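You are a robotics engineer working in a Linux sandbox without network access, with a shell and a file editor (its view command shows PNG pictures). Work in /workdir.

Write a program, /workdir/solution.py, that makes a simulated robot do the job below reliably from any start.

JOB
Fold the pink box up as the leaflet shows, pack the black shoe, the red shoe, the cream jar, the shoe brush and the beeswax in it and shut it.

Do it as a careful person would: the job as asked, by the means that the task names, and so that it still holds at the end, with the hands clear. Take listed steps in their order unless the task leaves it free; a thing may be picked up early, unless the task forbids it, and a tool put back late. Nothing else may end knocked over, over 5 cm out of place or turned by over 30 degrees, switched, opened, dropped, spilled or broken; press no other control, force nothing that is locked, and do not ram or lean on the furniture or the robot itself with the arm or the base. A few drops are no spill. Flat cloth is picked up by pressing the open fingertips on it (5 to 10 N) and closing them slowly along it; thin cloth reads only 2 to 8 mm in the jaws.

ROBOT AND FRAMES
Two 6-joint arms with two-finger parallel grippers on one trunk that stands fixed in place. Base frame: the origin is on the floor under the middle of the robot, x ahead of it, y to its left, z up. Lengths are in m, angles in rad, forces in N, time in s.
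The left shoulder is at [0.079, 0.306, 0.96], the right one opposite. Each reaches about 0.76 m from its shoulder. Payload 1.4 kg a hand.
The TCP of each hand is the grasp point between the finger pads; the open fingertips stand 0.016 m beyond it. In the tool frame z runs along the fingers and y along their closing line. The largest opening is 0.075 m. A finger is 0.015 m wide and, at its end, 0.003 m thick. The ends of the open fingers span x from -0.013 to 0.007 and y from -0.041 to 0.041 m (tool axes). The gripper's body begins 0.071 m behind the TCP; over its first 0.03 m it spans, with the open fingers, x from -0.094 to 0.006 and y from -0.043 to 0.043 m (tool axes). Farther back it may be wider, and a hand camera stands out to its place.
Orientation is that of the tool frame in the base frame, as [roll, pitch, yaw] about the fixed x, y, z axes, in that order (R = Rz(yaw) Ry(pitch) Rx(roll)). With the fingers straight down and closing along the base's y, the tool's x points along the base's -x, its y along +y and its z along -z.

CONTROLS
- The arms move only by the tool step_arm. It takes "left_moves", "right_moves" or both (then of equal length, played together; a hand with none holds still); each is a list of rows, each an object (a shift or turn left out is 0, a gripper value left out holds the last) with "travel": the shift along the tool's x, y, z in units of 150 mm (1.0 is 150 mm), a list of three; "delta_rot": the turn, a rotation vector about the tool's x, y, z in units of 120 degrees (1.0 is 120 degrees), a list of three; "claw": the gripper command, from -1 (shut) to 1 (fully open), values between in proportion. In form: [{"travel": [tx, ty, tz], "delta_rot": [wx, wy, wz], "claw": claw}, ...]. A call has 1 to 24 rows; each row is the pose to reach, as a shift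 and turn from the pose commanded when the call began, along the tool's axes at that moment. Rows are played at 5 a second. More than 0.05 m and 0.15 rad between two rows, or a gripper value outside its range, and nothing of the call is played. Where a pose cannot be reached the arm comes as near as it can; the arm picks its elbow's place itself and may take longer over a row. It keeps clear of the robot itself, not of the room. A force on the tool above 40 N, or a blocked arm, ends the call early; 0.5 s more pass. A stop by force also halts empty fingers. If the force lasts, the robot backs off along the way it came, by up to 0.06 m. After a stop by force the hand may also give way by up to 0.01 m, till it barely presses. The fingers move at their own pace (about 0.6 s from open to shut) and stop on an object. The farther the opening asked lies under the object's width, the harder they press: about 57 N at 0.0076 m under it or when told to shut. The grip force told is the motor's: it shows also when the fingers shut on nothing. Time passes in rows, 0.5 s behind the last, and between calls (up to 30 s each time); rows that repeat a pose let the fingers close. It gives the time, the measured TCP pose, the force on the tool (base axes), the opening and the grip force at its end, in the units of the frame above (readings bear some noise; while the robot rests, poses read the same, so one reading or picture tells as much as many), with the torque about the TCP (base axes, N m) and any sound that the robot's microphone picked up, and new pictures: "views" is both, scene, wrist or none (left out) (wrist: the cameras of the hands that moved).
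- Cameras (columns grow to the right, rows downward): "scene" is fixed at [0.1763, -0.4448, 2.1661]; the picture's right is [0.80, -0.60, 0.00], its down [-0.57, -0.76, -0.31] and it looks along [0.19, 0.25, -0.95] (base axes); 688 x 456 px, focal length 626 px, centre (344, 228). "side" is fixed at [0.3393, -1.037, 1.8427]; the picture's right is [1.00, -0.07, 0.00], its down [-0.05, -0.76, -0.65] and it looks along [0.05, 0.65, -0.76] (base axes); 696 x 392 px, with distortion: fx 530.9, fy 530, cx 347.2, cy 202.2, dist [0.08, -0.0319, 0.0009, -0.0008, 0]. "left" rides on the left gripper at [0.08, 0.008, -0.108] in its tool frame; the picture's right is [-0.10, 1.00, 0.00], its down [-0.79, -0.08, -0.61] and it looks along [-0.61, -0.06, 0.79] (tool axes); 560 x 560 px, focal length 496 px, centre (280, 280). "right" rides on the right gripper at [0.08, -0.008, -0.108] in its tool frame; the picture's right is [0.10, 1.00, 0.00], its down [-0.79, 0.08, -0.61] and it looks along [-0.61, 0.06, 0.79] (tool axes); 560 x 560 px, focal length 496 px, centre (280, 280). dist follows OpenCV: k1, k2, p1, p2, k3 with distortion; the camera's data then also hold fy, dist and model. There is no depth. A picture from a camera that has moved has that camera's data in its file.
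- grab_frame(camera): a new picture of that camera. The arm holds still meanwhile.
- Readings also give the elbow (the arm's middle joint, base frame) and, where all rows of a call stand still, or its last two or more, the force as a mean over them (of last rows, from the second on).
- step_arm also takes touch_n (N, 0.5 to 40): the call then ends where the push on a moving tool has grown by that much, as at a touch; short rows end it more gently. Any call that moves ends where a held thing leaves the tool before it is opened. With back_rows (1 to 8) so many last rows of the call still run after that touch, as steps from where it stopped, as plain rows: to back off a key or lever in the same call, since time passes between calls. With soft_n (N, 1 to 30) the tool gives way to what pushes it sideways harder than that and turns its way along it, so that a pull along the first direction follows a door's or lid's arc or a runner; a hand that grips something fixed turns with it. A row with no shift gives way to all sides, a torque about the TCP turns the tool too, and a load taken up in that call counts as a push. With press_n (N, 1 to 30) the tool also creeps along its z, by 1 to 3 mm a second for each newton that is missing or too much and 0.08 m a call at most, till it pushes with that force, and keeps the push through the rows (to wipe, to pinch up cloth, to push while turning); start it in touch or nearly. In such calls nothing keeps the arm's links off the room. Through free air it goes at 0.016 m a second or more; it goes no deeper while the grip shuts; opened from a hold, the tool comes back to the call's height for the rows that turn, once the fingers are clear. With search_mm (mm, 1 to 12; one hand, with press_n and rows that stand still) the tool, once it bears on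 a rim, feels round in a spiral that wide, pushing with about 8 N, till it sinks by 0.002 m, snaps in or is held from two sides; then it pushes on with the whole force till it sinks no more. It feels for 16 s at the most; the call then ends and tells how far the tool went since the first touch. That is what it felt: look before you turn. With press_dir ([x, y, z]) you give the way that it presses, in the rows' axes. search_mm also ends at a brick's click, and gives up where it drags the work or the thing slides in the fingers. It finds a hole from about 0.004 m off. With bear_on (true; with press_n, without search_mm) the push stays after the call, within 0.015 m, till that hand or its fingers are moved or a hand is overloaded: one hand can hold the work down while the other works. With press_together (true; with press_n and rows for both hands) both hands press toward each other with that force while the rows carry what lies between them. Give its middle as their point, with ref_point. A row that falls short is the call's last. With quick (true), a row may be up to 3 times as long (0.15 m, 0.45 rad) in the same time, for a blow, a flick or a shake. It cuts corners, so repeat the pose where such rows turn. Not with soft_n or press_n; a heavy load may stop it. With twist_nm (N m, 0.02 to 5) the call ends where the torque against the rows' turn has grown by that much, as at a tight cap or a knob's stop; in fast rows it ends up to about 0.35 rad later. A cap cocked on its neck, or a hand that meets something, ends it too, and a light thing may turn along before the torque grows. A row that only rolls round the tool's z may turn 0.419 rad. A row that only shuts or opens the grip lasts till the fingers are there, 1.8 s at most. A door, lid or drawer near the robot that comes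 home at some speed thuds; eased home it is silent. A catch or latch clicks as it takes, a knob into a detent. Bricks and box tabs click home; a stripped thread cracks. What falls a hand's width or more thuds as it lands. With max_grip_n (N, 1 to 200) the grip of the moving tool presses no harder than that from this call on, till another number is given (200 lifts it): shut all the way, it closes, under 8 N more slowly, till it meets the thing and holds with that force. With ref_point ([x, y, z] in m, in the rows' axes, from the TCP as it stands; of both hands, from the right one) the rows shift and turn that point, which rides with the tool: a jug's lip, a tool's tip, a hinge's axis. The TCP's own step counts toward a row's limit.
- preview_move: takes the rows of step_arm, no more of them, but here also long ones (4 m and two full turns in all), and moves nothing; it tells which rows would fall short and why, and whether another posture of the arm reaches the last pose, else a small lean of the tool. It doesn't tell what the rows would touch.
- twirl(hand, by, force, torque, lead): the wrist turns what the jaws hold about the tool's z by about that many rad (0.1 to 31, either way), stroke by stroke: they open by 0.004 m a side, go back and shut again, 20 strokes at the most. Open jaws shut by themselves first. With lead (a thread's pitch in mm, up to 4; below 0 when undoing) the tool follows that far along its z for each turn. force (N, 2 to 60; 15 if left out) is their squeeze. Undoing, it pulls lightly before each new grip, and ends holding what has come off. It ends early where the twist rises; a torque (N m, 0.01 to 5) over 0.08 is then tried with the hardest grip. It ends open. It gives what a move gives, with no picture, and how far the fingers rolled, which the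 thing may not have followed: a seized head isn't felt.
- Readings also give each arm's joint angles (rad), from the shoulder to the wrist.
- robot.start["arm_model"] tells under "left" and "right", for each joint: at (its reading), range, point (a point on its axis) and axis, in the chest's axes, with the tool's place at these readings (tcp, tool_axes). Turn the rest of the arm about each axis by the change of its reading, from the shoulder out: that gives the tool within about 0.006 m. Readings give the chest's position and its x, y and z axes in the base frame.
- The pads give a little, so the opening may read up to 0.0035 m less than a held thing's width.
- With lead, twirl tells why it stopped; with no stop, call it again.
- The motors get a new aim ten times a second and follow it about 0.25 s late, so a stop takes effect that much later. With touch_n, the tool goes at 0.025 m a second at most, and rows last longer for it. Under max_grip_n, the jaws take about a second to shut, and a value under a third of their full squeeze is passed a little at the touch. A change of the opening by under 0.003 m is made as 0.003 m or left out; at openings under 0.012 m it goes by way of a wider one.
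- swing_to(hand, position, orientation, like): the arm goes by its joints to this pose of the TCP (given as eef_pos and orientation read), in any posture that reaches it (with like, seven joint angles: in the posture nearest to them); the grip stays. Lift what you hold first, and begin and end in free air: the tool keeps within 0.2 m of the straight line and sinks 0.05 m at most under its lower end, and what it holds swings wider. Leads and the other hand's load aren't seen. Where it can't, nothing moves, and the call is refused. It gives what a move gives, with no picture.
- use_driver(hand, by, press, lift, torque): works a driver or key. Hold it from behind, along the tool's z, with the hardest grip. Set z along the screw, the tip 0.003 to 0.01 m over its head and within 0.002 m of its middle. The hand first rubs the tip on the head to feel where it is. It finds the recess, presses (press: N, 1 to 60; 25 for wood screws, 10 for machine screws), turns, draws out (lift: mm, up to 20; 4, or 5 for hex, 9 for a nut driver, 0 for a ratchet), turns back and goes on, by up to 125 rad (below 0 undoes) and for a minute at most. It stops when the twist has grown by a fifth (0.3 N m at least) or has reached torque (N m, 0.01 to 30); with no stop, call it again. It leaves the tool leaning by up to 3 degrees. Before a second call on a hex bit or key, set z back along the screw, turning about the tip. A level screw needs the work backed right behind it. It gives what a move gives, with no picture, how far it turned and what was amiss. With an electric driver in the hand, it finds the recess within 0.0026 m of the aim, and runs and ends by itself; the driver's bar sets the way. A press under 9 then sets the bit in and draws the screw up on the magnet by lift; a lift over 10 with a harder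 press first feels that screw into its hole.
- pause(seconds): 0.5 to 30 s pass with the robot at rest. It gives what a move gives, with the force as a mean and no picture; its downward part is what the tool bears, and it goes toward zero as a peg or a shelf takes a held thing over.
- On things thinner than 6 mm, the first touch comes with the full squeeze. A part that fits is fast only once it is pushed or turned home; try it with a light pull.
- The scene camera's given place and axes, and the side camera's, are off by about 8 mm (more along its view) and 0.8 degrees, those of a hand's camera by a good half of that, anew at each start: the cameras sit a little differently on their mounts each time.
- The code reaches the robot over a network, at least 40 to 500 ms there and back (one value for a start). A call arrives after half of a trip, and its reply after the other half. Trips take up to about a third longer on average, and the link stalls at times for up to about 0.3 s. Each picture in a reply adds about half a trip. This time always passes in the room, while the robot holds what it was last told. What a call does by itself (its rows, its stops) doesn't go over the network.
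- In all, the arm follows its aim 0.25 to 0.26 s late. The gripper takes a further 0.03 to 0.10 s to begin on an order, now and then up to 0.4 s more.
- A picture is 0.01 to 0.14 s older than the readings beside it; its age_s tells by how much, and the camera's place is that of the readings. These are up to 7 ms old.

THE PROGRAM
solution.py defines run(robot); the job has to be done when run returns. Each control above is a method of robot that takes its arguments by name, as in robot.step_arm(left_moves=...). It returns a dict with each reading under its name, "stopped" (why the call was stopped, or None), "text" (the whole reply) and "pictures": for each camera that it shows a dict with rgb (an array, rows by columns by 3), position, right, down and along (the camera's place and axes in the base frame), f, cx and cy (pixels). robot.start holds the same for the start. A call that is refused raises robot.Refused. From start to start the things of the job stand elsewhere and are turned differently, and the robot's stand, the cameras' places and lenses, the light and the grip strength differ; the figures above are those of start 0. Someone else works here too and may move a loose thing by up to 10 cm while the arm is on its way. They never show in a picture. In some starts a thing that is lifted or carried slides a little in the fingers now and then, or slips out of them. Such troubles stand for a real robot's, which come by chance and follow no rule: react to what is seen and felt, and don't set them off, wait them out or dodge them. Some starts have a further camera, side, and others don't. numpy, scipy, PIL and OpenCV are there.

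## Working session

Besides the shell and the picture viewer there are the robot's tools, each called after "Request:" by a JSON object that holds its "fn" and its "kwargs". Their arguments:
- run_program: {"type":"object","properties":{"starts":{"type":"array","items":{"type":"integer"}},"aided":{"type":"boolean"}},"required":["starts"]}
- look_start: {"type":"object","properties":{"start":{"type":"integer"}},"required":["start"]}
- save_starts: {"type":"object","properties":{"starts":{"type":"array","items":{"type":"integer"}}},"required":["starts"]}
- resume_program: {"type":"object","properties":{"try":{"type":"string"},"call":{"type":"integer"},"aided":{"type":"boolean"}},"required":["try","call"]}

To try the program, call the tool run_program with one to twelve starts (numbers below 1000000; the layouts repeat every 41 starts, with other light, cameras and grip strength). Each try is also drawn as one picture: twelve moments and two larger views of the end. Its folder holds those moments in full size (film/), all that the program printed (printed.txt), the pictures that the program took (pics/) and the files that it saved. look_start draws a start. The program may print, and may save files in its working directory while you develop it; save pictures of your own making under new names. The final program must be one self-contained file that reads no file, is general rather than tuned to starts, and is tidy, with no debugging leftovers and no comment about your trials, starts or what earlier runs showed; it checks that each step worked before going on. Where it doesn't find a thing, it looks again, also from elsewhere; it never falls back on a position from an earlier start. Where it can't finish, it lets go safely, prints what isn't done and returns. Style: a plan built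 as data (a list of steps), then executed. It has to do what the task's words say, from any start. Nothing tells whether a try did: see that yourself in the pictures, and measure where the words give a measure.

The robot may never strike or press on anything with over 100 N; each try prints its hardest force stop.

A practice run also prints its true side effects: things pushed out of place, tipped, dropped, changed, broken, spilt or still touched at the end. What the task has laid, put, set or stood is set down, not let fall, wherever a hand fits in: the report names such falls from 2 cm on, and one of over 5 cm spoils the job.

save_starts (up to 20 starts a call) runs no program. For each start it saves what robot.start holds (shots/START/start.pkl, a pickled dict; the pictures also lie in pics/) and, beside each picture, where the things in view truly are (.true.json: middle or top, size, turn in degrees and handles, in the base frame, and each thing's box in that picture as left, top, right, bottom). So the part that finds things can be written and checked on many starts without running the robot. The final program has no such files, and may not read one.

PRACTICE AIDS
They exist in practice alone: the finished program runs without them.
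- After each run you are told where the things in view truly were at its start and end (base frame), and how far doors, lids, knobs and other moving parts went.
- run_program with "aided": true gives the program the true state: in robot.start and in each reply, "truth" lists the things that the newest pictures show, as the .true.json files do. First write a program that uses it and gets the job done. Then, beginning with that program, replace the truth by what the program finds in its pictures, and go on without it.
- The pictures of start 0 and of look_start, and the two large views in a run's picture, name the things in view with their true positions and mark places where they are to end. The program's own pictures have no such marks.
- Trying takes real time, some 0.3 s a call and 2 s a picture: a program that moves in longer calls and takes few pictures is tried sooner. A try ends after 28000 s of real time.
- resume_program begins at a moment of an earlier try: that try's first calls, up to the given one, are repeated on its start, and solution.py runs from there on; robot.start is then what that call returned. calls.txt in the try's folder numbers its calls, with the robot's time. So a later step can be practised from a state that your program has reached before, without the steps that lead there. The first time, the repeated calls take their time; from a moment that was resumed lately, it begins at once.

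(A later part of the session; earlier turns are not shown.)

```bash
cd /workdir && cat > t_tmp.py <<'EOF'
from ed import *
sub('d_things.py', '''LOOKS = {"black shoe": (((-1, 0.1), (-1, 1), (-1, 0.56)), SHOE, INSOLE, 360),''', '''DARK, WOOD = ((-1, 0.1), (-1, 1), (-1, 0.56)), ((0.04, 0.2), (0.08, 0.28), (0.4, 9))
LOOKS = {"black shoe": (DARK, SHOE, INSOLE, 360),''')
sub('d_things.py', '''(((0.04, 0.2), (0.08, 0.28), (0.4, 9)), _prism(_oblong(42, 13), 12, 25)''', '''(WOOD, _prism(_oblong(42, 13), 12, 25)''')
sub('d_things.py', '''SURE = {''', '''TOPPLED = {"shoe brush": [(DARK, _prism(_oblong(36, 10), 15, 26), (None, []), 180),         # bristles up, and on its side
                          (WOOD, _prism(_oblong(42, 7, -6), 2, 25), (DARK, [_prism(_oblong(35, 5, 7), 23)]), 360)]}
SURE = {''')
sub('d_things.py', '''def _oblong(half_length, half_width):
    return [(half_length, half_width), (-half_length, half_width), (-half_length, -half_width), (half_length, -half_width)]
''', '''def _oblong(half_length, half_width, middle=0):
    return [(x * half_length, middle + y * half_width) for x, y in ((1, 1), (-1, 1), (-1, -1), (1, -1))]
''')
sub('d_things.py', '''def match_thing(view, world, name, centre,''', '''def match_thing(view, world, name, look, centre,''')
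sub('d_things.py', '''patches), _ = LOOKS[name]''', '''patches), _ = look''')
between('d_things.py', 'def see_thing(', 'def see_table(', '''def see_thing(view, world, name, centres, reach, floor=0.0):
    """The best match of a thing within reach of some places, and its pose. One that is not seen upright may have toppled."""
    best = 0.0, None
    for look in [LOOKS[name], *TOPPLED.get(name, ())]:
        rough = [match_thing(view, world, name, look, centre, reach, range(0, look[3], 15), 2.0, floor) for centre in centres]
        pose = max(rough, key=lambda match: match[0])[1]
        if pose is not None:
            x, y, yaw = place_of(pose)
            fine = match_thing(view, world, name, look, (x, y), 10, yaw + np.arange(-12, 13, 2), 1.0, floor)
            best = max(best, fine, key=lambda match: match[0])
        if best[0] > SURE[name] and look is LOOKS[name]:
            break
    return best


''')
EOF
python3 t_tmp.py && cat > t_top.py <<'EOF'
from vdev import *
import glob
name='shoe brush'
for r,s,lo,hi in ((113,325,778,900),(104,13,611,800)):
  for f in sorted(glob.glob(f'runs/{r:03d}_start{s}/view_*.pkl')):
    c=int(f[-8:-4])
    if not lo<=c<=hi: continue
    v,W,d=V(r,s,c); t=d['truth'][name]
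    if name not in d['seen']: continue
    ctr=np.array(t['centre'][:2])*1000; out=[]
    for look in [LOOKS[name],*TOPPLED[name]]:
        sc,p=match_thing(v,W,name,look,ctr,26,range(0,look[3],15),2.0,0)
        if p is not None:
            x,y,yaw=place_of(p); sc,p=match_thing(v,W,name,look,(x,y),10,yaw+np.arange(-12,13,2),1.0,0)
        out.append('%.2f %s'%(sc,None if p is None else np.round(place_of(p)-(*ctr,0))))
    print(r,s,c,d['camera'],'tilt',t['tilt'],'yaw',t['yaw'],t['size'],'steep %.0f'%steepness(W.camera(v)[:3,3],np.r_[ctr,750]),*out,sep=' | ')
EOF
python3 t_top.py | cut -c1-200
```

```text
113 | 325 | 778 | scene | tilt | 180 | yaw | 38.0 | [0.026, 0.085, 0.026] | steep 57 | 0.27 [ -3.   8. 130.] | 0.67 [  5.   0. 129.] | 0.23 [  1.   2. -58.]
113 | 325 | 781 | right | tilt | 180 | yaw | 38.0 | [0.026, 0.085, 0.026] | steep 25 | 0.00 None | 0.00 None | 0.00 None
113 | 325 | 791 | scene | tilt | 180 | yaw | 38.0 | [0.026, 0.085, 0.026] | steep 57 | 0.26 [ -3.   8. 130.] | 0.67 [  5.   0. 129.] | 0.23 [  1.   1. -56.]
113 | 325 | 795 | right | tilt | 180 | yaw | 38.0 | [0.026, 0.085, 0.026] | steep 43 | 0.26 [ -7.   4. 132.] | 0.74 [  3.   0. 128.] | 0.28 [ -4.   5. -56.]
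113 | 325 | 801 | scene | tilt | 180 | yaw | 38.0 | [0.026, 0.085, 0.026] | steep 57 | 0.27 [ -3.   8. 130.] | 0.66 [  5.   0. 129.] | 0.23 [  1.   1. -56.]
113 | 325 | 804 | scene | tilt | 180 | yaw | 38.0 | [0.026, 0.085, 0.026] | steep 57 | 0.26 [ -3.   8. 130.] | 0.66 [  5.   0. 129.] | 0.23 [  1.   1. -58.]
113 | 325 | 808 | right | tilt | 180 | yaw | 38.0 | [0.026, 0.085, 0.026] | steep 33 | 0.00 None | 0.00 None | 0.00 None
113 | 325 | 812 | right | tilt | 180 | yaw | 38.0 | [0.026, 0.085, 0.026] | steep 34 | 0.37 [-28. -16. 162.] | 0.43 [ 24. -19.  43.] | 0.27 [  25.  -12. -131.]
113 | 325 | 815 | right | tilt | 180 | yaw | 38.0 | [0.026, 0.085, 0.026] | steep 32 | 0.70 [ -6.   0. 133.] | 0.44 [  5.   0. 128.] | 0.35 [  0.  -4. 126.]
113 | 325 | 819 | right | tilt | 180 | yaw | 38.0 | [0.026, 0.085, 0.026] | steep 27 | 0.00 None | 0.00 None | 0.00 None
113 | 325 | 828 | scene | tilt | 180 | yaw | 38.0 | [0.026, 0.085, 0.026] | steep 57 | 0.27 [ -3.   8. 130.] | 0.67 [  5.   0. 129.] | 0.23 [  1.   1. -58.]
113 | 325 | 832 | right | tilt | 180 | yaw | 38.0 | [0.026, 0.085, 0.026] | steep 44 | 0.24 [-12.  10. 129.] | 0.77 [  2.   0. 127.] | 0.25 [ -4.   4. -58.]
113 | 325 | 838 | scene | tilt | 180 | yaw | 38.0 | [0.026, 0.085, 0.026] | steep 57 | 0.27 [ -3.   8. 130.] | 0.66 [  5.   0. 129.] | 0.22 [  1.   1. -60.]
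113 | 325 | 841 | scene | tilt | 180 | yaw | 38.0 | [0.026, 0.085, 0.026] | steep 57 | 0.26 [ -3.   8. 130.] | 0.66 [  5.   0. 129.] | 0.23 [  1.   1. -58.]
113 | 325 | 846 | right | tilt | 180 | yaw | 38.0 | [0.026, 0.085, 0.026] | steep 33 | 0.00 None | 0.00 None | 0.00 None
113 | 325 | 849 | right | tilt | 180 | yaw | 38.0 | [0.026, 0.085, 0.026] | steep 34 | 0.37 [-26. -14. 156.] | 0.43 [ 24. -20.  39.] | 0.27 [  24.  -10. -126.]
113 | 325 | 852 | right | tilt | 180 | yaw | 38.0 | [0.026, 0.085, 0.026] | steep 32 | 0.72 [ -6.  -1. 131.] | 0.45 [  5.   0. 128.] | 0.33 [  3.   2. -52.]
113 | 325 | 857 | right | tilt | 180 | yaw | 38.0 | [0.026, 0.085, 0.026] | steep 44 | 0.24 [-12.   9. 129.] | 0.77 [  2.  -1. 127.] | 0.25 [ -5.   4. -58.]
113 | 325 | 863 | scene | tilt | 180 | yaw | 38.0 | [0.026, 0.085, 0.026] | steep 57 | 0.27 [ -3.   8. 130.] | 0.67 [  5.   0. 129.] | 0.23 [  1.   1. -58.]
113 | 325 | 866 | scene | tilt | 180 | yaw | 38.0 | [0.026, 0.085, 0.026] | steep 57 | 0.26 [ -3.   8. 130.] | 0.66 [  5.   0. 129.] | 0.22 [  1.   1. -58.]
113 | 325 | 870 | right | tilt | 180 | yaw | 38.0 | [0.026, 0.085, 0.026] | steep 33 | 0.00 None | 0.00 None | 0.00 None
113 | 325 | 874 | right | tilt | 180 | yaw | 38.0 | [0.026, 0.085, 0.026] | steep 34 | 0.37 [-28. -17. 163.] | 0.41 [ 25. -20.  40.] | 0.25 [  27.  -13. -135.]
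113 | 325 | 877 | right | tilt | 180 | yaw | 38.0 | [0.026, 0.085, 0.026] | steep 32 | 0.71 [ -6.  -1. 131.] | 0.45 [  5.  -1. 128.] | 0.35 [ -1.  -4. 127.]
113 | 325 | 881 | left | tilt | 180 | yaw | 38.0 | [0.026, 0.085, 0.026] | steep 16 | 0.45 [-19.  23. 126.] | 0.00 None | 0.21 [-13.  15. 126.]
113 | 325 | 893 | scene | tilt | 180 | yaw | 38.0 | [0.026, 0.085, 0.026] | steep 57 | 0.27 [ -3.   8. 130.] | 0.66 [  5.   0. 129.] | 0.23 [  2.   1. -58.]
113 | 325 | 897 | right | tilt | 180 | yaw | 38.0 | [0.026, 0.085, 0.026] | steep 44 | 0.24 [ -6.   3. 131.] | 0.77 [  2.  -2. 127.] | 0.25 [ -5.   2. -62.]
104 | 13 | 611 | scene | tilt | 79 | yaw | -49.0 | [0.026, 0.085, 0.026] | steep 62 | 0.78 [-16.   6.  39.] | 0.29 [-6. -6. 49.] | 0.58 [ -11.    0. -139.]
104 | 13 | 613 | right | tilt | 79 | yaw | -49.0 | [0.026, 0.085, 0.026] | steep 70 | 0.46 [-10.   0.  49.] | 0.66 [ -1. -13.  41.] | 0.76 [  -6.   -4. -139.]
104 | 13 | 617 | right | tilt | 79 | yaw | -49.0 | [0.026, 0.085, 0.026] | steep 61 | 0.45 [-13.   3.  51.] | 0.60 [ -4. -11.  43.] | 0.71 [  -8.   -2. -139.]
104 | 13 | 628 | right | tilt | 90 | yaw | -25.0 | [0.026, 0.085, 0.026] | steep 65 | 0.64 [-27.  19. 109.] | 0.68 [-6. 20. 95.] | 0.76 [-19.  22. -83.]
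104 | 13 | 632 | right | tilt | 90 | yaw | 6.0 | [0.026, 0.085, 0.026] | steep 68 | 0.45 [-12.   4.  90.] | 0.49 [-3.  1. 90.] | 0.60 [ -9.   3. -84.]
104 | 13 | 635 | scene | tilt | 90 | yaw | 6.0 | [0.026, 0.085, 0.026] | steep 72 | 0.54 [-16.   0. 107.] | 0.18 [ -5.   0. 113.] | 0.29 [-10.   0. -82.]
104 | 13 | 637 | right | tilt | 90 | yaw | 6.0 | [0.026, 0.085, 0.026] | steep 43 | 0.73 [-1.  6. 96.] | 0.42 [11. 10. 97.] | 0.35 [  0.  14. -85.]
104 | 13 | 640 | right | tilt | 90 | yaw | 6.0 | [0.026, 0.085, 0.026] | steep 33 | 0.00 None | 0.00 None | 0.00 None
104 | 13 | 652 | right | tilt | 90 | yaw | 6.0 | [0.026, 0.085, 0.026] | steep 55 | 0.64 [-12.   5.  96.] | 0.54 [-2.  8. 97.] | 0.61 [-13.   6. -84.]
104 | 13 | 656 | right | tilt | 90 | yaw | 6.0 | [0.026, 0.085, 0.026] | steep 60 | 0.61 [-10.  -1.  96.] | 0.54 [-1.  4. 96.] | 0.67 [-10.   0. -84.]
104 | 13 | 659 | scene | tilt | 90 | yaw | 6.0 | [0.026, 0.085, 0.026] | steep 72 | 0.54 [-16.   0. 107.] | 0.20 [ -6.   2. 107.] | 0.33 [-10.   1. -82.]
104 | 13 | 661 | left | tilt | 90 | yaw | 6.0 | [0.026, 0.085, 0.026] | steep 43 | 0.00 None | 0.00 None | 0.00 None
104 | 13 | 670 | scene | tilt | 79 | yaw | 8.0 | [0.026, 0.085, 0.026] | steep 74 | 0.63 [-16.   0. 101.] | 0.12 [-3.  3. 90.] | 0.22 [ -9.   1. -82.]
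104 | 13 | 672 | left | tilt | 79 | yaw | 8.0 | [0.026, 0.085, 0.026] | steep 27 | 0.00 None | 0.00 None | 0.00 None
104 | 13 | 675 | left | tilt | 79 | yaw | 8.0 | [0.026, 0.085, 0.026] | steep 19 | 0.00 None | 0.00 None | 0.00 None
104 | 13 | 685 | left | tilt | 79 | yaw | 8.0 | [0.026, 0.085, 0.026] | steep 40 | 0.39 [-10.  31.  53.] | 0.44 [ 25.  35. 153.] | 0.20 [  -3.   35. -129.]
104 | 13 | 689 | left | tilt | 79 | yaw | 7.0 | [0.026, 0.085, 0.026] | steep 44 | 0.46 [-7. 13. 98.] | 0.48 [-4. 21. 99.] | 0.22 [ -23.   19. -126.]
104 | 13 | 692 | scene | tilt | 79 | yaw | 7.0 | [0.026, 0.085, 0.026] | steep 74 | 0.63 [-16.   0. 101.] | 0.09 [-3.  2. 90.] | 0.16 [ -9.   2. -82.]
104 | 13 | 694 | right | tilt | 79 | yaw | 7.0 | [0.026, 0.085, 0.026] | steep 45 | 0.39 [-29.  36. 131.] | 0.35 [-21.  36. 135.] | 0.20 [-31.  36. 129.]
104 | 13 | 707 | scene | tilt | 79 | yaw | -90.0 | [0.026, 0.085, 0.026] | steep 80 | 0.55 [-10.   5.   0.] | 0.31 [-14.  -5.   4.] | 0.52 [-11.   1. 178.]
104 | 13 | 711 | right | tilt | 79 | yaw | -90.0 | [0.026, 0.085, 0.026] | steep 59 | 0.00 None | 0.00 None | 0.00 None
104 | 13 | 718 | left | tilt | 79 | yaw | -90.0 | [0.026, 0.085, 0.026] | steep 18 | 0.00 None | 0.00 None | 0.00 None
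104 | 13 | 732 | right | tilt | 79 | yaw | -90.0 | [0.026, 0.085, 0.026] | steep 41 | 0.00 None | 0.00 None | 0.00 None
104 | 13 | 754 | scene | tilt | 79 | yaw | -91.0 | [0.026, 0.085, 0.026] | steep 80 | 0.39 [-10.   4.   0.] | 0.14 [-11.  -5.   4.] | 0.18 [-10.   0. 178.]
104 | 13 | 755 | scene | tilt | 79 | yaw | -91.0 | [0.026, 0.085, 0.026] | steep 80 | 0.38 [-10.   3.   0.] | 0.16 [-10.  -4.   4.] | 0.21 [-11.   0. 178.]
104 | 13 | 759 | right | tilt | 79 | yaw | -91.0 | [0.026, 0.085, 0.026] | steep 59 | 0.00 None | 0.00 None | 0.00 None
104 | 13 | 766 | left | tilt | 79 | yaw | -91.0 | [0.026, 0.085, 0.026] | steep 60 | 0.00 None | 0.08 [-31.  36. 102.] | 0.00 None
104 | 13 | 785 | scene | tilt | 79 | yaw | -91.0 | [0.026, 0.085, 0.026] | steep 80 | 0.23 [-28. -28. 114.] | 0.14 [-17.  -1. 177.] | 0.10 [-11.  -1. 178.]
104 | 13 | 788 | left | tilt | 79 | yaw | -91.0 | [0.026, 0.085, 0.026] | steep 55 | 0.43 [-12.  17.   0.] | 0.51 [-15.  -6. 171.] | 0.41 [-13.   1. 180.]
104 | 13 | 796 | scene | tilt | 79 | yaw | -61.0 | [0.026, 0.085, 0.026] | steep 81 | 0.21 [-13. -36. 150.] | 0.11 [-36. -26.  42.] | 0.01 [-36. -33.  -3.]
104 | 13 | 800 | right | tilt | 79 | yaw | -61.0 | [0.026, 0.085, 0.026] | steep 33 | 0.42 [-18.  24.  19.] | 0.43 [-14.  -2.  22.] | 0.41 [ -11.    2. -152.]
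```

```bash
cd /workdir && ls runs/113_start325/view_07[2-5]*.pkl | tr '\n' ' '; python3 - <<'EOF'
from vdev import *
import glob
I=[]
for f in sorted(glob.glob('runs/113_start325/view_07[2-4]*.pkl'))[:4]:
    c=int(f[-8:-4]); v,W,d=V(113,325,c); print(c,d['camera'], d['truth']['shoe brush'])
    if v.camera!='scene':
        T=W.stand('right')@forward('right',v.joints+W.offsets('right')); print(np.round(T,2)); print(np.round(np.degrees(v.joints)))
    I.append(overlay(v,W,1))
mont(I,2,size=(560,560))
EOF
```

```text
runs/113_start325/view_0720.pkl runs/113_start325/view_0737.pkl runs/113_start325/view_0743.pkl runs/113_start325/view_0749.pkl runs/113_start325/view_0756.pkl 720 right {'name': 'shoe brush', 'centre': [0.69, -0.385, 0.753], 'size': [0.026, 0.085, 0.026], 'yaw': -152.0, 'tilt': 0, 'foot_top_z': [0.74, 0.766]}
[[  -0.     0.8    0.6  619.4]
 [   1.     0.1   -0.1 -353.2]
 [  -0.1    0.6   -0.8  861.7]
 [   0.     0.     0.     1. ]]
[-9. 43. -7. 22. -1. 78.]
737 right {'name': 'shoe brush', 'centre': [0.353, -0.424, 0.795], 'size': [0.026, 0.085, 0.026], 'yaw': -90.0, 'tilt': 22, 'foot_top_z': [0.778, 0.812]}
[[  -0.7    0.     0.7  351.2]
 [   0.     1.    -0.  -422.9]
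 [  -0.7    0.    -0.7  808.7]
 [   0.     0.     0.     1. ]]
[-30.   7.  63. -19.  18. -22.]
743 right {'name': 'shoe brush', 'centre': [0.692, -0.384, 0.803], 'size': [0.026, 0.085, 0.026], 'yaw': -149.0, 'tilt': 6, 'foot_top_z': [0.786, 0.819]}
[[  -0.1    0.8    0.6  689.2]
 [   0.8    0.5   -0.5 -383.4]
 [  -0.7    0.4   -0.6  816.2]
 [   0.     0.     0.     1. ]]
[ -3.  61. -26.  13. -27.  56.]
749 right {'name': 'shoe brush', 'centre': [0.695, -0.383, 0.753], 'size': [0.026, 0.085, 0.026], 'yaw': -149.0, 'tilt': 0, 'foot_top_z': [0.74, 0.766]}
[[  -0.1    0.8    0.6  689.7]
 [   0.8    0.5   -0.5 -383.7]
 [  -0.6    0.4   -0.7  845.5]
 [   0.     0.     0.     1. ]]
[ -4.  58. -28.  18. -27.  57.]
```

View /workdir/v/a.png

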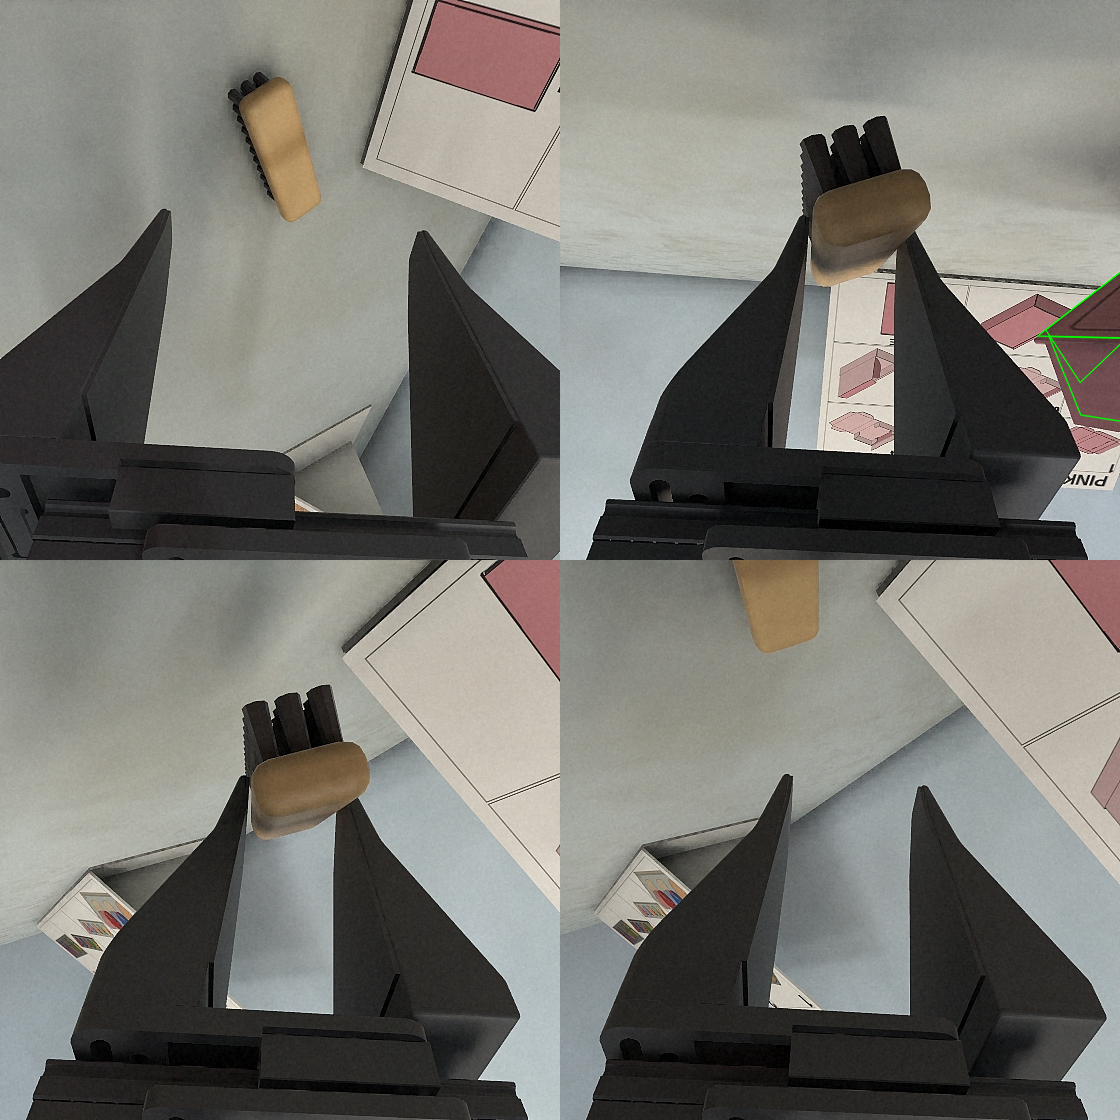

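```bash
cd /workdir && for s in 324 287 330 335; do echo "--- $s"; grep -n -B5 "Setback: an arm cannot follow" runs/113_start$s/log.txt | cut -c1-260; done; echo; grep -n -B8 "Setback: the left arm cannot reach" runs/113_start332/log.txt | cut -c1-200; grep -n -B6 -A6 "Setback: the hands cannot move" runs/113_start337/log.txt | cut -c1-200
```

```text
--- 324
64-    see 124 left 0.99
65-  check ('left', 'right') True [2.1 0.2]
66-  !! 129 left hand out of reach, approached as far as the arm can: row 8 (row 8: the arm would meet the robot's body; short by 0.004 m and 0.017 rad)
67-  !! 130 left hand out of reach, approached as far as the arm can: row 15 (row 15: the arm would meet the robot's body; short by 0.004 m and 0.0 rad)
68-  !! 131 left hand out of reach, approached as far as the arm can: row 1 (row 1: the arm would meet the robot's body; short by 0.01 m and 0.0 rad)
69:Setback: an arm cannot follow its way
--- 287
20-    see 38 right 0.88
21-    see 41 right 0.98
22-  REFUSED 42 swing_to it found no way there; nothing moved
23-  !! 43 right hand out of reach, approached as far as the arm can: row 22 (row 22: the arm would meet the robot's body; short by 0.005 m and 0.017 rad)
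24-  !! 44 right hand out of reach, approached as far as the arm can: row 1 (row 1: the arm would meet the robot's body; short by 0.018 m and 0.052 rad)
25:Setback: an arm cannot follow its way
--- 330
287-    see 543 scene 0.93
288-  survey [408.5 -88.1 150.1] SL92 SR94 FL86 FR94 BL90 BR91 FW90 WT80 IW100 BW34 WL94 WR94 | 407 -93 z741 yaw149 t0 WL88 WR87 missing [] cre[7 7] sho[6 7] bee[6 4] bla[-2  7] red[-2  7]
289-== DO lid flap score 16 at [408.5 -88.1 150.1] Grip r{pitch-15, sense-1} FrontPinch l{}
290-  REFUSED 544 swing_to it found no way there; nothing moved
291-  !! 545 right hand out of reach, approached as far as the arm can: row 22 (row 22: the arm would meet the robot's body; short by 0.015 m and 0.052 rad)
292:Setback: an arm cannot follow its way
--
294-  survey [408.6 -87.7 150. ] SL92 SR94 FL86 FR94 BL90 BR91 FW90 WT80 IW100 BW34 WL94 WR94 | 407 -93 z741 yaw149 t0 WL88 WR87 missing [] cre[7 7] sho[6 7] bee[6 4] bla[-2  7] red[-2  7]
295-CHECKPOINT 0551 call 551 t1046 cpu50
296-== DO lid flap score 16 at [408.6 -87.7 150. ] Grip r{pitch-15, sense-1} FrontPinch l{}
297-  REFUSED 552 swing_to it found no way there; nothing moved
298-  !! 553 right hand out of reach, approached as far as the arm can: row 22 (row 22: the arm would meet the robot's body; short by 0.012 m and 0.052 rad)
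299:Setback: an arm cannot follow its way
--- 335
18-  survey [ 488.2 -165.6   12.4]  | 485 -169 z741 yaw12 t0  missing [] bla[1 2] red[3 2] cre[4 1] sho[5 2] bee[5 1]
19-    see 33 right 0.94
20-  REFUSED 34 swing_to it found no way there; nothing moved
21-  !! 35 right hand out of reach, approached as far as the arm can: row 18 (row 18: the arm would meet the robot's body; short by 0.005 m and 0.035 rad)
22-  !! 36 right hand out of reach, approached as far as the arm can: row 1 (row 1: the arm would meet the robot's body; short by 0.008 m and 0.052 rad)
23:Setback: an arm cannot follow its way

77-  163 14 tip [39.5  9. ] P [-10.8   0.1   1.7] g74.9/0 SR14
78-  164 18 tip [38.9 10.9] P [-10.8   0.1   2.6] g74.9/1 SR16
79-  165 22 tip [38.8 10.8] P [-10.6   0.    2.9] g74.9/0 SR16
80-  166 26 tip [38.9 10.7] P [-10.6   0.1   3.1] g74.9/0 SR16
81-  167 30 tip [38.5 12. ] P [-10.7   0.1   2.9] g74.9/0 SR18
82-  168 34 tip [-21.3  27.1] P [-1.1  0.1  1.4] g74.9/0 SR3
83-  178 anch tip [41.2 -1.6] P [-7.9  0.2 -1.7] g74.9/0 SR3
84-  179 up tip [-24.   41.4] P [-0.2  0.2 -0.4] g74.9/0 SR3
85:Setback: the left arm cannot reach its place
130-== leg [ 275.1  119.6 -135.3] [ 286.7  123.1 -145.2] 3 of 7 left
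131-    see 274 left 0.75
132-  check ['left'] True [0.4 0. ]
133-  279 hold miss [ 1.8 -0.3  1.1] P [-0.4  0.1 -0.6] g2.2/58 SR86 FR-21 BR-21
134-    see 285 scene 0.92
135-  survey [ 287.3  124.  -145.4] SL43 SR91 FR-11 BR-11 | 285 125 z741 yaw-145 t0  missing [] cre[-2  0] sho[-2  0] bee[-1 -2] red[-1  0] bla[-2 -1]
136:Setback: the hands cannot move the box on
137-    see 286 scene 0.92
138-  survey [ 287.4  124.2 -145.3] SL43 SR91 FR-11 BR-11 | 285 125 z741 yaw-145 t0  missing [] cre[-2  0] sho[-2  0] bee[-1 -2] red[-1  0] bla[-2 -1]
139-CHECKPOINT 0286 call 286 t435 cpu27
140-== DO left side score 14 at [ 287.4  124.2 -145.3] Clamp l{sense-1, along0, pitch0}
141-    see 289 left 1.10
142-  check ['left'] True [1.1 0.2]
```

```bash
cd /workdir && grep -n "" runs/113_start324/log.txt | sed -n 45,330p | grep -v " see \|CHECKPOINT\|check \[.*True" | cut -c1-170 | head -150
```

```text
45:== leg [ 328.8 -159.9    7.3] [325.  120.   67.5] 28 of 30 [(array([133., 175.]), 0), (array([105., -91.]), 30)]
46:== aside black shoe 9 right [358. 240.  28.] [ 349. -406.  120.]
47:  look black shoe 0.47 [1. 0. 0.] 51
48:  80 astride miss [-0.7 -1.4 -1.1] P [-0.1 -0.3  0.1] g74.9/0 
49:  81 gripped miss [ 0.3 -0.4 -1.4] P [-0.7 -0.8  0.6] g40.8/16 
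50:  look black shoe 0.46 [  6.  -12.   -2.2] 16
51:  89 down miss [-0.2  0.1  0.7] P [ 0.7 -0.9 -1.5] g40.6/17 
52:  look black shoe 0.49 [  -2.    3. -184.] 40
53:== aside red shoe 7 left [289. 214. 111.] [524. 269. 120.]
54:  look red shoe 0.76 [-3. -1. -2.] 71
55:  look red shoe 0.76 [1. 0. 0.] 55
56:  104 astride miss [-0.7 -1.1  0. ] P [-0.1  0.1  0.3] g74.9/0 
57:  105 gripped miss [-1.3 -0.3 -1. ] P [-0.3  0.2  1.6] g38.5/16 
58:  look red shoe 0.38 [ 0.  -1.   0.1] 44
59:  111 down miss [0.3 1.1 2. ] P [-0.  -0.1 -0.6] g38.5/16 
60:  look red shoe 0.75 [ 0. -1.  2.] 60
62:  survey [ 328.9 -159.9    7.3]  | 335 -161 z741 yaw8 t0  missing [] cre[-8 -1] sho[-9 -1] bee[-8  0] bla[-7  0] red[-4 -3]
63:== leg [ 328.9 -159.9    7.3] [325.  120.   67.5] 28 of 30 [(array([133., 175.]), 0), (array([105., -91.]), 30)]
65:  check ('left', 'right') True [2.1 0.2]
66:  !! 129 left hand out of reach, approached as far as the arm can: row 8 (row 8: the arm would meet the robot's body; short by 0.004 m and 0.017 rad)
67:  !! 130 left hand out of reach, approached as far as the arm can: row 15 (row 15: the arm would meet the robot's body; short by 0.004 m and 0.0 rad)
68:  !! 131 left hand out of reach, approached as far as the arm can: row 1 (row 1: the arm would meet the robot's body; short by 0.01 m and 0.0 rad)
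69:Setback: an arm cannot follow its way
70:  !! 134 left hand out of reach, approached as far as the arm can: row 4 (row 4: the arm would meet the robot's body; short by 0.006 m and 0.0 rad)
71:  !! 135 left hand out of reach, approached as far as the arm can: row 1 (row 1: the arm would meet the robot's body; short by 0.013 m and 0.0 rad)
74:  survey [349.4 100.5  61.9]  | 356 100 z741 yaw62 t0  missing [] cre[-8 -1] sho[-8 -1] bee[-8  0] bla[-7  0] red[-4 -3]
76:== DO right side score 18 at [349.4 100.5  61.9] SideStroke l{sense-1, along0, pitch10} Hold r{}
79:  152 hold miss [-1.9  1.3 -2.3] P [  1.9   2.6 -21.7] g74.9/0 
82:  162 anch tip [40.5 -0.9] P [-10.7  -0.1  -2.5] g74.9/0 
83:  163 10 tip [40.6  4.6] P [-10.7  -0.1   1.7] g74.9/0 SR8
84:  164 14 tip [39.9  7.9] P [-10.7  -0.2   1.9] g74.9/1 SR12
85:  165 18 tip [ 7.4 12.5] P [-4.9  0.3  0.6] g74.9/0 
86:  175 anch tip [40.7 -1. ] P [-7.4  0.  -2.2] g74.9/0 
87:  176 up tip [-16.8  33.1] P [ 0.2 -0.2  0. ] g74.9/0 
88:Setback: the right side slipped off the finger
90:  survey [349.1 100.5  62. ] SR44 | 355 100 z741 yaw62 t0  missing [] cre[-8 -1] sho[-9 -1] bee[-8  0] bla[-7  0] red[-4 -3]
92:== station [349.1 100.5  62. ] 1.59
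93:== DO left side score 15 at [349.1 100.5  62. ] SideStroke r{sense1, along0, pitch20} Hold l{}
97:  201 hold miss [-0.9  0.2 -1. ] P [ -1.2  -2.5 -22.4] g74.9/0 
100:  210 anch tip [41.3 -0.8] P [-11.2  -0.6  -1.9] g74.9/0 
101:  !! 211 stopped in row 6 (right hand): the arm was blocked (hand on something outside); the commanded pose is now the measured one
102:Setback: a move was stopped (stopped in row 6 (right hand): the arm was blocked (hand on something outside); the commanded pose is now the measured one)
104:  survey [348.6 100.4  62. ] SL4 SR43 | 356 100 z741 yaw62 t0  missing [] cre[-8 -1] sho[-9 -1] bee[-8  0] bla[-7  0] red[-4 -3]
106:== station [320.  135.   67.5] 2.09
107:== leg [348.6 100.4  62. ] [320.  135.   67.5] 4 of 4 [(array([105.,  88.]), 0), (array([-100., -140.]), 0)]
109:  check ('left', 'right') True [0.6 0.2]
111:  survey [326.7 130.7  67.3] SL3 SR43 | 334 130 z742 yaw68 t0  missing [] cre[-8 -1] sho[-9 -1] bee[-8  0] bla[-7  0] red[-4 -3]
112:== DO left side score 18 at [326.7 130.7  67.3] SideStroke r{sense1, along0, pitch20} Hold l{}
116:  249 hold miss [-1.1  0.3 -0.8] P [ -1.   -2.6 -22.3] g74.9/0 
119:  259 anch tip [41.2 -1.2] P [-10.9  -0.5  -1.5] g74.9/3 
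120:  260 10 tip [40.5  4.7] P [-10.7  -0.2   2. ] g74.9/3 SL7
121:  261 14 tip [40.   7.6] P [-10.5  -0.1   2.5] g74.9/3 SL11
122:  262 18 tip [39.5 10.9] P [-10.5  -0.2   2.9] g74.9/2 SL16
123:  !! 263 stopped in row 1 (right hand): the arm was blocked (hand on something outside); the commanded pose is now the measured one
124:Setback: a move was stopped (stopped in row 1 (right hand): the arm was blocked (hand on something outside); the commanded pose is now the measured one)
126:  survey [327.7 131.   67.3] SL3 SR43 | 334 131 z741 yaw68 t0  missing [] cre[-8 -1] sho[-9 -1] bee[-8  0] bla[-7  0] red[-4 -3]
128:== station [327.7 131.   67.3] 1.70
129:== DO left side score 18 at [327.7 131.   67.3] SideStroke r{sense1, along0, pitch20} Hold l{}
133:  286 hold miss [-0.8 -0.2 -0.6] P [ -0.9  -2.6 -22.4] g74.9/0 SL4
136:  294 anch tip [41.7 -1. ] P [-11.   -0.6  -1.5] g74.9/3 SL4
137:  295 10 tip [40.2  6.5] P [-11.1  -0.6   1.2] g74.9/3 SL14
138:  296 14 tip [39.6  8.6] P [-10.8  -0.4   2.1] g74.9/2 SL17
139:  297 18 tip [38.1 12.2] P [-10.5  -0.5   2.6] g74.9/3 SL22
140:  298 22 tip [36.8 15.6] P [-10.9  -0.6   1.4] g74.9/3 SL28
141:  307 anch tip [41.4 -0.9] P [-8.1 -0.4 -1.8] g74.9/3 SL11
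142:  308 up tip [ 5.2 34.1] P [-4.   0.4  1.3] g74.9/2 SL87
144:  survey [327.8 131.6  67.3] SL46 SR43 | 334 131 z741 yaw68 t0  missing [] cre[-8 -1] sho[-9 -1] bee[-8  0] bla[-7  0] red[-4 -3]
146:== station [320.  135.   67.5] 0.99
147:== DO left side score 14 at [327.8 131.6  67.3] Clamp l{sense1, along0, pitch0}
150:  319 astride tip [17.4 12.3] P [-0.  -0.1 -0.4] g47.1/0 SL44
151:  321 clamped tip [-4.8 20.4] P [ 1.2 -0.4 -2.6] g3.4/8 SL75
152:  squeezed 2.1
153:  squeezed 3.4
154:  squeezed 2.9
155:  squeezed 2.6
156:  327 over tip [-17.9  11.8] P [ 2.1 -0.3 -4.1] g2.1/58 SL152 FL-44 BL-45
157:  329 rel tip [ 7.6 77. ] P [-0.1  0.2  0.4] g23.9/0 SL89 FL-22 BL-22
160:  survey [326.6 122.9  67.5] SL83 SR43 FL-20 BL-13 | 334 124 z742 yaw68 t0  missing [] cre[-8 -1] sho[-9 -1] bee[-8  0] bla[-7  0] red[-4 -3]
162:== station [320. 120.  45.] 0.42
163:== leg [326.6 122.9  67.5] [320. 120.  45.] 6 of 6 left
166:  338 hold miss [2.4 0.7 0.4] P [-0.3 -0.1 -0.2] g2.1/58 SL86 FL-22 BL-22
169:  survey [320.  121.4  44.9] SL83 SR43 FL-21 BL-13 | 326 121 z742 yaw45 t0  missing [] cre[-8 -1] sho[-9 -2] bee[-8  0] bla[-7  0] red[-4 -3]
170:== DO right side score 14 at [320.  121.4  44.9] Clamp l{sense-1, along0, pitch0}
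174:  351 astride tip [16.6 11.3] P [-0.1  0.2 -0. ] g47.1/0 
175:  353 clamped tip [ 0.3 12.2] P [0.4 0.  0.5] g0.0/45 
176:Setback: the right side is not between the jaws
179:  survey [319.8 121.6  45. ] SL83 FL-21 BL-13 | 326 121 z742 yaw45 t0  missing [] cre[-8 -1] sho[-9 -2] bee[-8 -1] bla[-7  0] red[-4 -3]
181:== DO right side score 16 at [319.8 121.6  45. ] SideStroke l{sense-1, along0, pitch10} Hold r{}
184:  368 hold miss [-0.8 -0.  -2.6] P [  2.2   2.4 -21.7] g74.6/0 SL86 FL-22 BL-22
187:  378 anch tip [40.6 -1.5] P [-10.5   0.   -2.1] g74.9/0 SL86 FL-22 BL-22
188:  379 10 tip [40.6  4.9] P [-10.6  -0.1   1.4] g74.9/1 SL86 SR8 FL-22 BL-22
189:  380 14 tip [40.   8.1] P [-10.6  -0.    1.9] g74.9/0 SL86 SR13 FL-22 BL-22
190:  381 18 tip [39.2 10.4] P [-10.5  -0.2   2.5] g74.9/0 SL86 SR16 FL-22 BL-22
191:  382 22 tip [38.8 11.8] P [-10.7  -0.2   2.5] g74.9/0 SL86 SR18 FL-22 BL-22
192:  383 26 tip [37.5 15. ] P [-10.7  -0.1   1.7] g74.9/1 SL86 SR23 FL-22 BL-22
193:  392 anch tip [40.8 -1.4] P [-7.6  0.1 -2. ] g74.9/0 SL86 SR6 FL-22 BL-22
194:  393 up tip [ 7.6 36. ] P [-4.6  0.4 -0.8] g74.9/0 SL86 SR82 FL-22 BL-22
197:  survey [319.4 121.2  45.1] SL83 SR41 FL-21 BL-13 | 325 121 z741 yaw45 t0  missing [] cre[-8 -1] sho[-9 -2] bee[-8 -1] bla[-7  0] red[-4 -3]
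199:== DO right side score 14 at [319.4 121.2  45.1] Clamp l{sense-1, along0, pitch0}
202:  405 astride tip [18.  10.7] P [-0.   0.  -0.4] g47.1/0 SR40
203:  407 clamped tip [-4.2 21.6] P [ 1.1  0.4 -4. ] g2.1/44 SR77
204:  squeezed 3.9
205:  squeezed 2.6
206:  411 over tip [-17.6   8.4] P [ 1.9 -0.2 -3.4] g2.1/58 SR150 FR-38 BR-39
207:  413 rel tip [ 7. 77.] P [ 0.  -0.1  0.5] g23.9/0 SR88 FR-19 BR-19
210:  survey [318.8 120.7  45. ] SL83 SR92 FL-21 FR-18 BL-13 BR-18 | 325 121 z742 yaw45 t0 BR-19 missing [] cre[-8 -1] sho[-9 -2] bee[-8 -1] bla[-7  0] red[-4 -3]
211:== STAGE 3 fold the four ears in
213:== DO right back ear score 22 at [318.8 120.7  45. ] Grip l{pitch-120, sense1} Hold r{}
216:  426 hold miss [-0.5  0.4 -0.9] P [ 0.4  0.3 -7.5] g74.4/0 SL86 SR88 FL-22 BR-19
220:  432 clamped miss [ 2.9 -2.2  4.4] P [-0.5  2.2 -2.6] g3.4/58 SL86 SR92 FL-22 BR-16
221:  squeezed 3.4
222:  squeezed 3.4
223:  squeezed 3.1
224:  squeezed 7.3
225:  squeezed 7.0
226:  squeezed 7.3
227:Setback: the right back ear slipped from the jaws
233:== DO right back ear score 19 at [319.8 123.7  45. ] Grip l{pitch-120, sense1} Hold r{}
237:  check ['right', 'left'] False [0. 0.]
238:Setback: the box is not where it was
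244:== station [370.  165.  157.5] 3.31
245:== leg [319.8 123.7  45. ] [370.  165.  157.5] 29 of 29 left
246:== aside red shoe 6 left [523. 266. 122.] [ 274. -256.   90.]
247:  look red shoe 0.76 [ 0.  2. -2.] 66
248:  485 astride miss [-0.   1.3  0.4] P [ 0.2 -0.4 -0.3] g74.9/0 SR72 FR-14 BR84
249:  486 gripped miss [-0.2 -0.3 -0.7] P [-0.4  0.1  0.5] g38.0/16 SR72 FR-14 BR84
250:  look red shoe 0.19 [-28.   -4.   40.4] 16
251:  493 down miss [-1.4  0.1  0.8] P [ 0.3 -0.3 -0.4] g38.0/16 SL86 FL-22 BL-22
252:  look red shoe 0.52 [0. 0. 0.] 41
257:Setback: the box cannot be made out
263:== station [370.  165.  157.5] 3.26
264:== leg [319.8 123.7  45. ] [370.  165.  157.5] 29 of 29 left
267:  check ['left'] False [0. 0.]
268:Setback: the box is not where it was
274:== station [350.  135.  157.5] 3.26
275:== leg [319.8 123.7  45. ] [350.  135.  157.5] 29 of 29 left
278:  check ['left'] False [0. 0.]
279:Setback: the box is not where it was
284:  survey [321.8 108.6  53.7] SL83 SR92 FL-21 FR-18 BL-13 BR66 | 327 108 z742 yaw54 t0 BR84 missing [] cre[-8 -1] sho[-8 -1] bee[-8 -1] bla[-7  0] red[-8  0]
286:== station [350.  135.  157.5] 3.32
287:== leg [321.8 108.6  53.7] [350.  135.  157.5] 27 of 27 left
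290:  530 hold miss [-0.3 -0.3  0.1] P [-0.  -0.1 -0.1] g2.1/58 SL85 FL-22 BL-22
293:  survey [348.5 134.6 157.1] SL84 SR91 FL-21 FR-19 BL-14 BR66 | 354 138 z742 yaw158 t0 SR72 FR-14 missing [] cre[-8 -1] sho[-9 -2] bee[-8 -1] bla[-7 -1] red[-8  0]
294:== DO left front ear score 20 at [348.5 134.6 157.1] Grip l{pitch-90, sense1} Hold r{}
299:  546 hold miss [-1.2  0.1 -0.5] P [ 0.4  0.3 -7.7] g74.4/0 SL86 FL-22
304:  553 clamped miss [ 2.1 -1.6 -1. ] P [-0.1  0.2  0.4] g2.1/53 SL88 FL4
305:  555 over miss [-13.3  14.2   1.8] P [ 1.4 -3.2 -2. ] g2.6/56 SL83 FL135 BL-22
306:  556 rel miss [-0.2  0.8 -2.1] P [ 0.2 -0.1  0.6] g20.0/0 SL81 FL79
309:  survey [333.  123.7 165.1] SL85 SR91 FL90 FR-19 BL-15 BR66 | 338 127 z742 yaw166 t0 FR-14 missing [] cre[-8 -1] sho[-9 -2] bee[-8 -1] bla[-7 -1] red[-8  0]
311:== DO right front ear score 20 at [333.  123.7 165.1] Grip l{pitch75, sense1} Hold r{}
```

```bash
cd /workdir && grep -c "REFUSED" runs/11[0-3]_start*/log.txt | grep -v ":0"; grep -c "meet the robot" runs/11[0-3]_start*/log.txt | grep -v ":0"; cat ck.py; sed -n 215,232p src/a_geom.py
```

```text
runs/111_start275/log.txt:1
runs/111_start276/log.txt:1
runs/111_start279/log.txt:2
runs/111_start285/log.txt:1
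runs/111_start286/log.txt:1
runs/112_start287/log.txt:1
runs/112_start308/log.txt:1
runs/112_start324/log.txt:4
runs/113_start287/log.txt:1
runs/113_start324/log.txt:1
runs/113_start330/log.txt:2
runs/113_start335/log.txt:1
runs/111_start264/log.txt:2
runs/111_start276/log.txt:4
runs/111_start278/log.txt:2
runs/111_start279/log.txt:4
runs/112_start287/log.txt:2
runs/112_start324/log.txt:3
runs/113_start287/log.txt:2
runs/113_start324/log.txt:6
runs/113_start330/log.txt:2
runs/113_start335/log.txt:2
from vdev import *
class R:
    class Refused(Exception): pass
    start=pickle.load(open('/workdir/shots/0/start.pkl','rb'))
def load(run,start,call):
    d=pickle.load(open(f'runs/{run:03d}_start{start}/ck_{call:04d}.pkl','rb')); cell=Cell(R); cell.world.__dict__.update(d['world']); cell.__dict__.update(d['extra'])
    for h,a in d['arms'].items():
        g=Pose(None); g.__dict__.update(a['goal']); cell.arms[h].__dict__.update(a,goal=g)
    return cell
def open_steps(cell):
    for title,adv,steps in PLAN[1:]:
        o=[s for s in steps if not s.done(cell)]
        if o: return o
    return FLEX * sum(torques(frames, apply(frames[link], centre), (0, 0, -weight)) * (np.arange(6) <= link)
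                      for link, centre, weight in LINK_WEIGHTS)


# The arm as balls (centre and radius), link by link. The jaws' balls are counted from the pad.
JAW_BALLS = np.array([(7, 1, 9, 0), (-15, 19, -19, 0), (-65, 32, -50, 0), (16, 9, -53, 2)])
LINK_BALLS = {6: np.array([(-93, 50, -69, 1), (-93, -50, -69, 1), (-59, 50, -92, 0), (-59, -50, -92, 0), (-12, 48, -81, 0),
                           (-12, -48, -81, 0), (-103, 0, -84, 2), (-28, 0, -133, 26), (-40, 0, -165, 28), (-54, 0, -153, 30),
                           (10, 0, -118, 0), (47, 0, -128, 2), (87, 0, -125, 9)]),
              4: np.array([(-4, 0, -16, 33)]),
              3: np.array([(10, 0, 0, 52), (78, 0, 60, 37), (57, 0, 59, 36), (-5, 29, 7, 26), (-5, -29, 7, 26), (72, 0, 38, 34)]),
              2: np.array([(212, 0, 52, 43), (175, 0, 53, 36), (143, 0, 75, 41), (100, 0, 59, 33), (25, 0, 68, 80), (-4, 0, 2, 62)])}
RADII = np.concatenate([JAW_BALLS, JAW_BALLS, *LINK_BALLS.values()])[:, 3].astype(np.float32)
BEHIND_HAND = slice(2 * len(JAW_BALLS) + len(LINK_BALLS[6]), None)
BEAM = np.array([(-100, -430, 806), (162, 430, 870)])           # it carries the arms
COLUMN = 78.0                                                   # the radius of what the beam stands on
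ROUND_BEAM = BEAM + [(0, 0, -24), (4, 0, 0)]                    # what the arms keep out of
```

```bash
cd /workdir && cat > t_trav.py <<'EOF'
from ck import *
import vdev
def dbg(arm,pose):
    obstacles, ends = arm.cell.obstacles(), np.array([arm.goal.tool, pose.tool]); gap=min(arm.goal.gap,pose.gap)
    print('from',np.round(ends[0][:3,3]),np.round(np.degrees(solve(arm.hand,ends[0]))),'to',np.round(ends[1][:3,3]),np.round(np.degrees(solve(arm.hand,ends[1]))))
    for level in TABLE + np.array([0, 100, 140, 180, 220, 260, 300]):
        lifted = np.array([raised(arm, end, level - end[2, 3]) for end in ends])
        if level > TABLE and (arm.plan(Pose(lifted))[2] < np.minimum(arm.plan(Pose(ends))[2], 1)).any(): print(level,'no'); continue
        q = solve(arm.hand, np.array([ends[0], *lifted, ends[1]]))
        way = forward(arm.hand, np.concatenate([np.linspace(q[i], q[i + 1], count)[1:] for i, count in enumerate((4, 24, 4))]))
        f=sweep(arm, stack([Pose(tool, gap) for tool in way]), NOTHING)[1]
        print(level,'%.0f'%room_along(arm, np.r_[ends[:1], way], gap, obstacles),'obst %.0f'%hand_clearance(way, np.full(len(way), OPEN), obstacles).min(),np.round(off_beam(f)).astype(int), np.round(np.degrees(q[2])))
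if __name__=='__main__':
    print=vdev._print if hasattr(vdev,'_print') else print
    cell=load(113,330,551); st=open_steps(cell)[0]
    sc,ways=st.planner(cell)(cell.world.box(),0.0); w=ways[0]
    dbg(w.arm,Pose(w.outline()[0].tool,OPEN))
EOF
python3 t_trav.py; cat log.txt 2>/dev/null | tail -3
```

```text
from [ 200. -560.  990.] [-62.  15.  -5.  80.   0.  -0.] to [ 257. -316.  883.] [-48.  -5.  60.  34.  57.  -9.]
740.0 22 obst 33 [150 150 150 143 138 130 119 108  98  88  80  72  66  62  60  60  59  52  47  43  39  35  31  28  26  23  23  23  23] [-48.  -5.  60.  34.  57.  -9.]
840.0 22 obst 33 [150 150 150 143 138 130 119 108  98  88  80  72  66  62  60  60  59  52  47  43  39  35  31  28  26  23  23  23  23] [-48.  -5.  60.  34.  57.  -9.]
880.0 22 obst 33 [150 150 150 143 138 130 119 108  98  88  80  72  66  62  60  60  59  52  47  43  39  35  31  28  26  23  23  23  23] [-48.  -5.  60.  34.  57.  -9.]
920.0 22 obst 32 [150 150 150 144 139 132 122 112 102  93  85  78  73  69  66  66  67  67  66  65  63  59  54  50  46  42  33  26  23] [-48. -11.  55.  45.  57.  -9.]
960.0 22 obst 37 [150 150 150 145 142 135 126 117 109 102  95  90  86  83  81  81  82  82  83  83  83  82  82  81  80  77  54  34  23] [-48. -16.  49.  57.  57.  -9.]
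1000.0 22 obst 38 [152 154 157 153 151 145 137 130 123 118 113 109 106 104 104 104 105 105 106 107 108 108 109 109 108 107  78  45  23] [-48. -18.  41.  67.  57.  -9.]
1040.0 22 obst 38 [162 174 186 182 179 173 165 158 152 146 141 137 135 133 132 133 133 134 135 136 137 138 139 140 141 141 102  56  23] [-48. -19.  32.  76.  57.  -9.]
```

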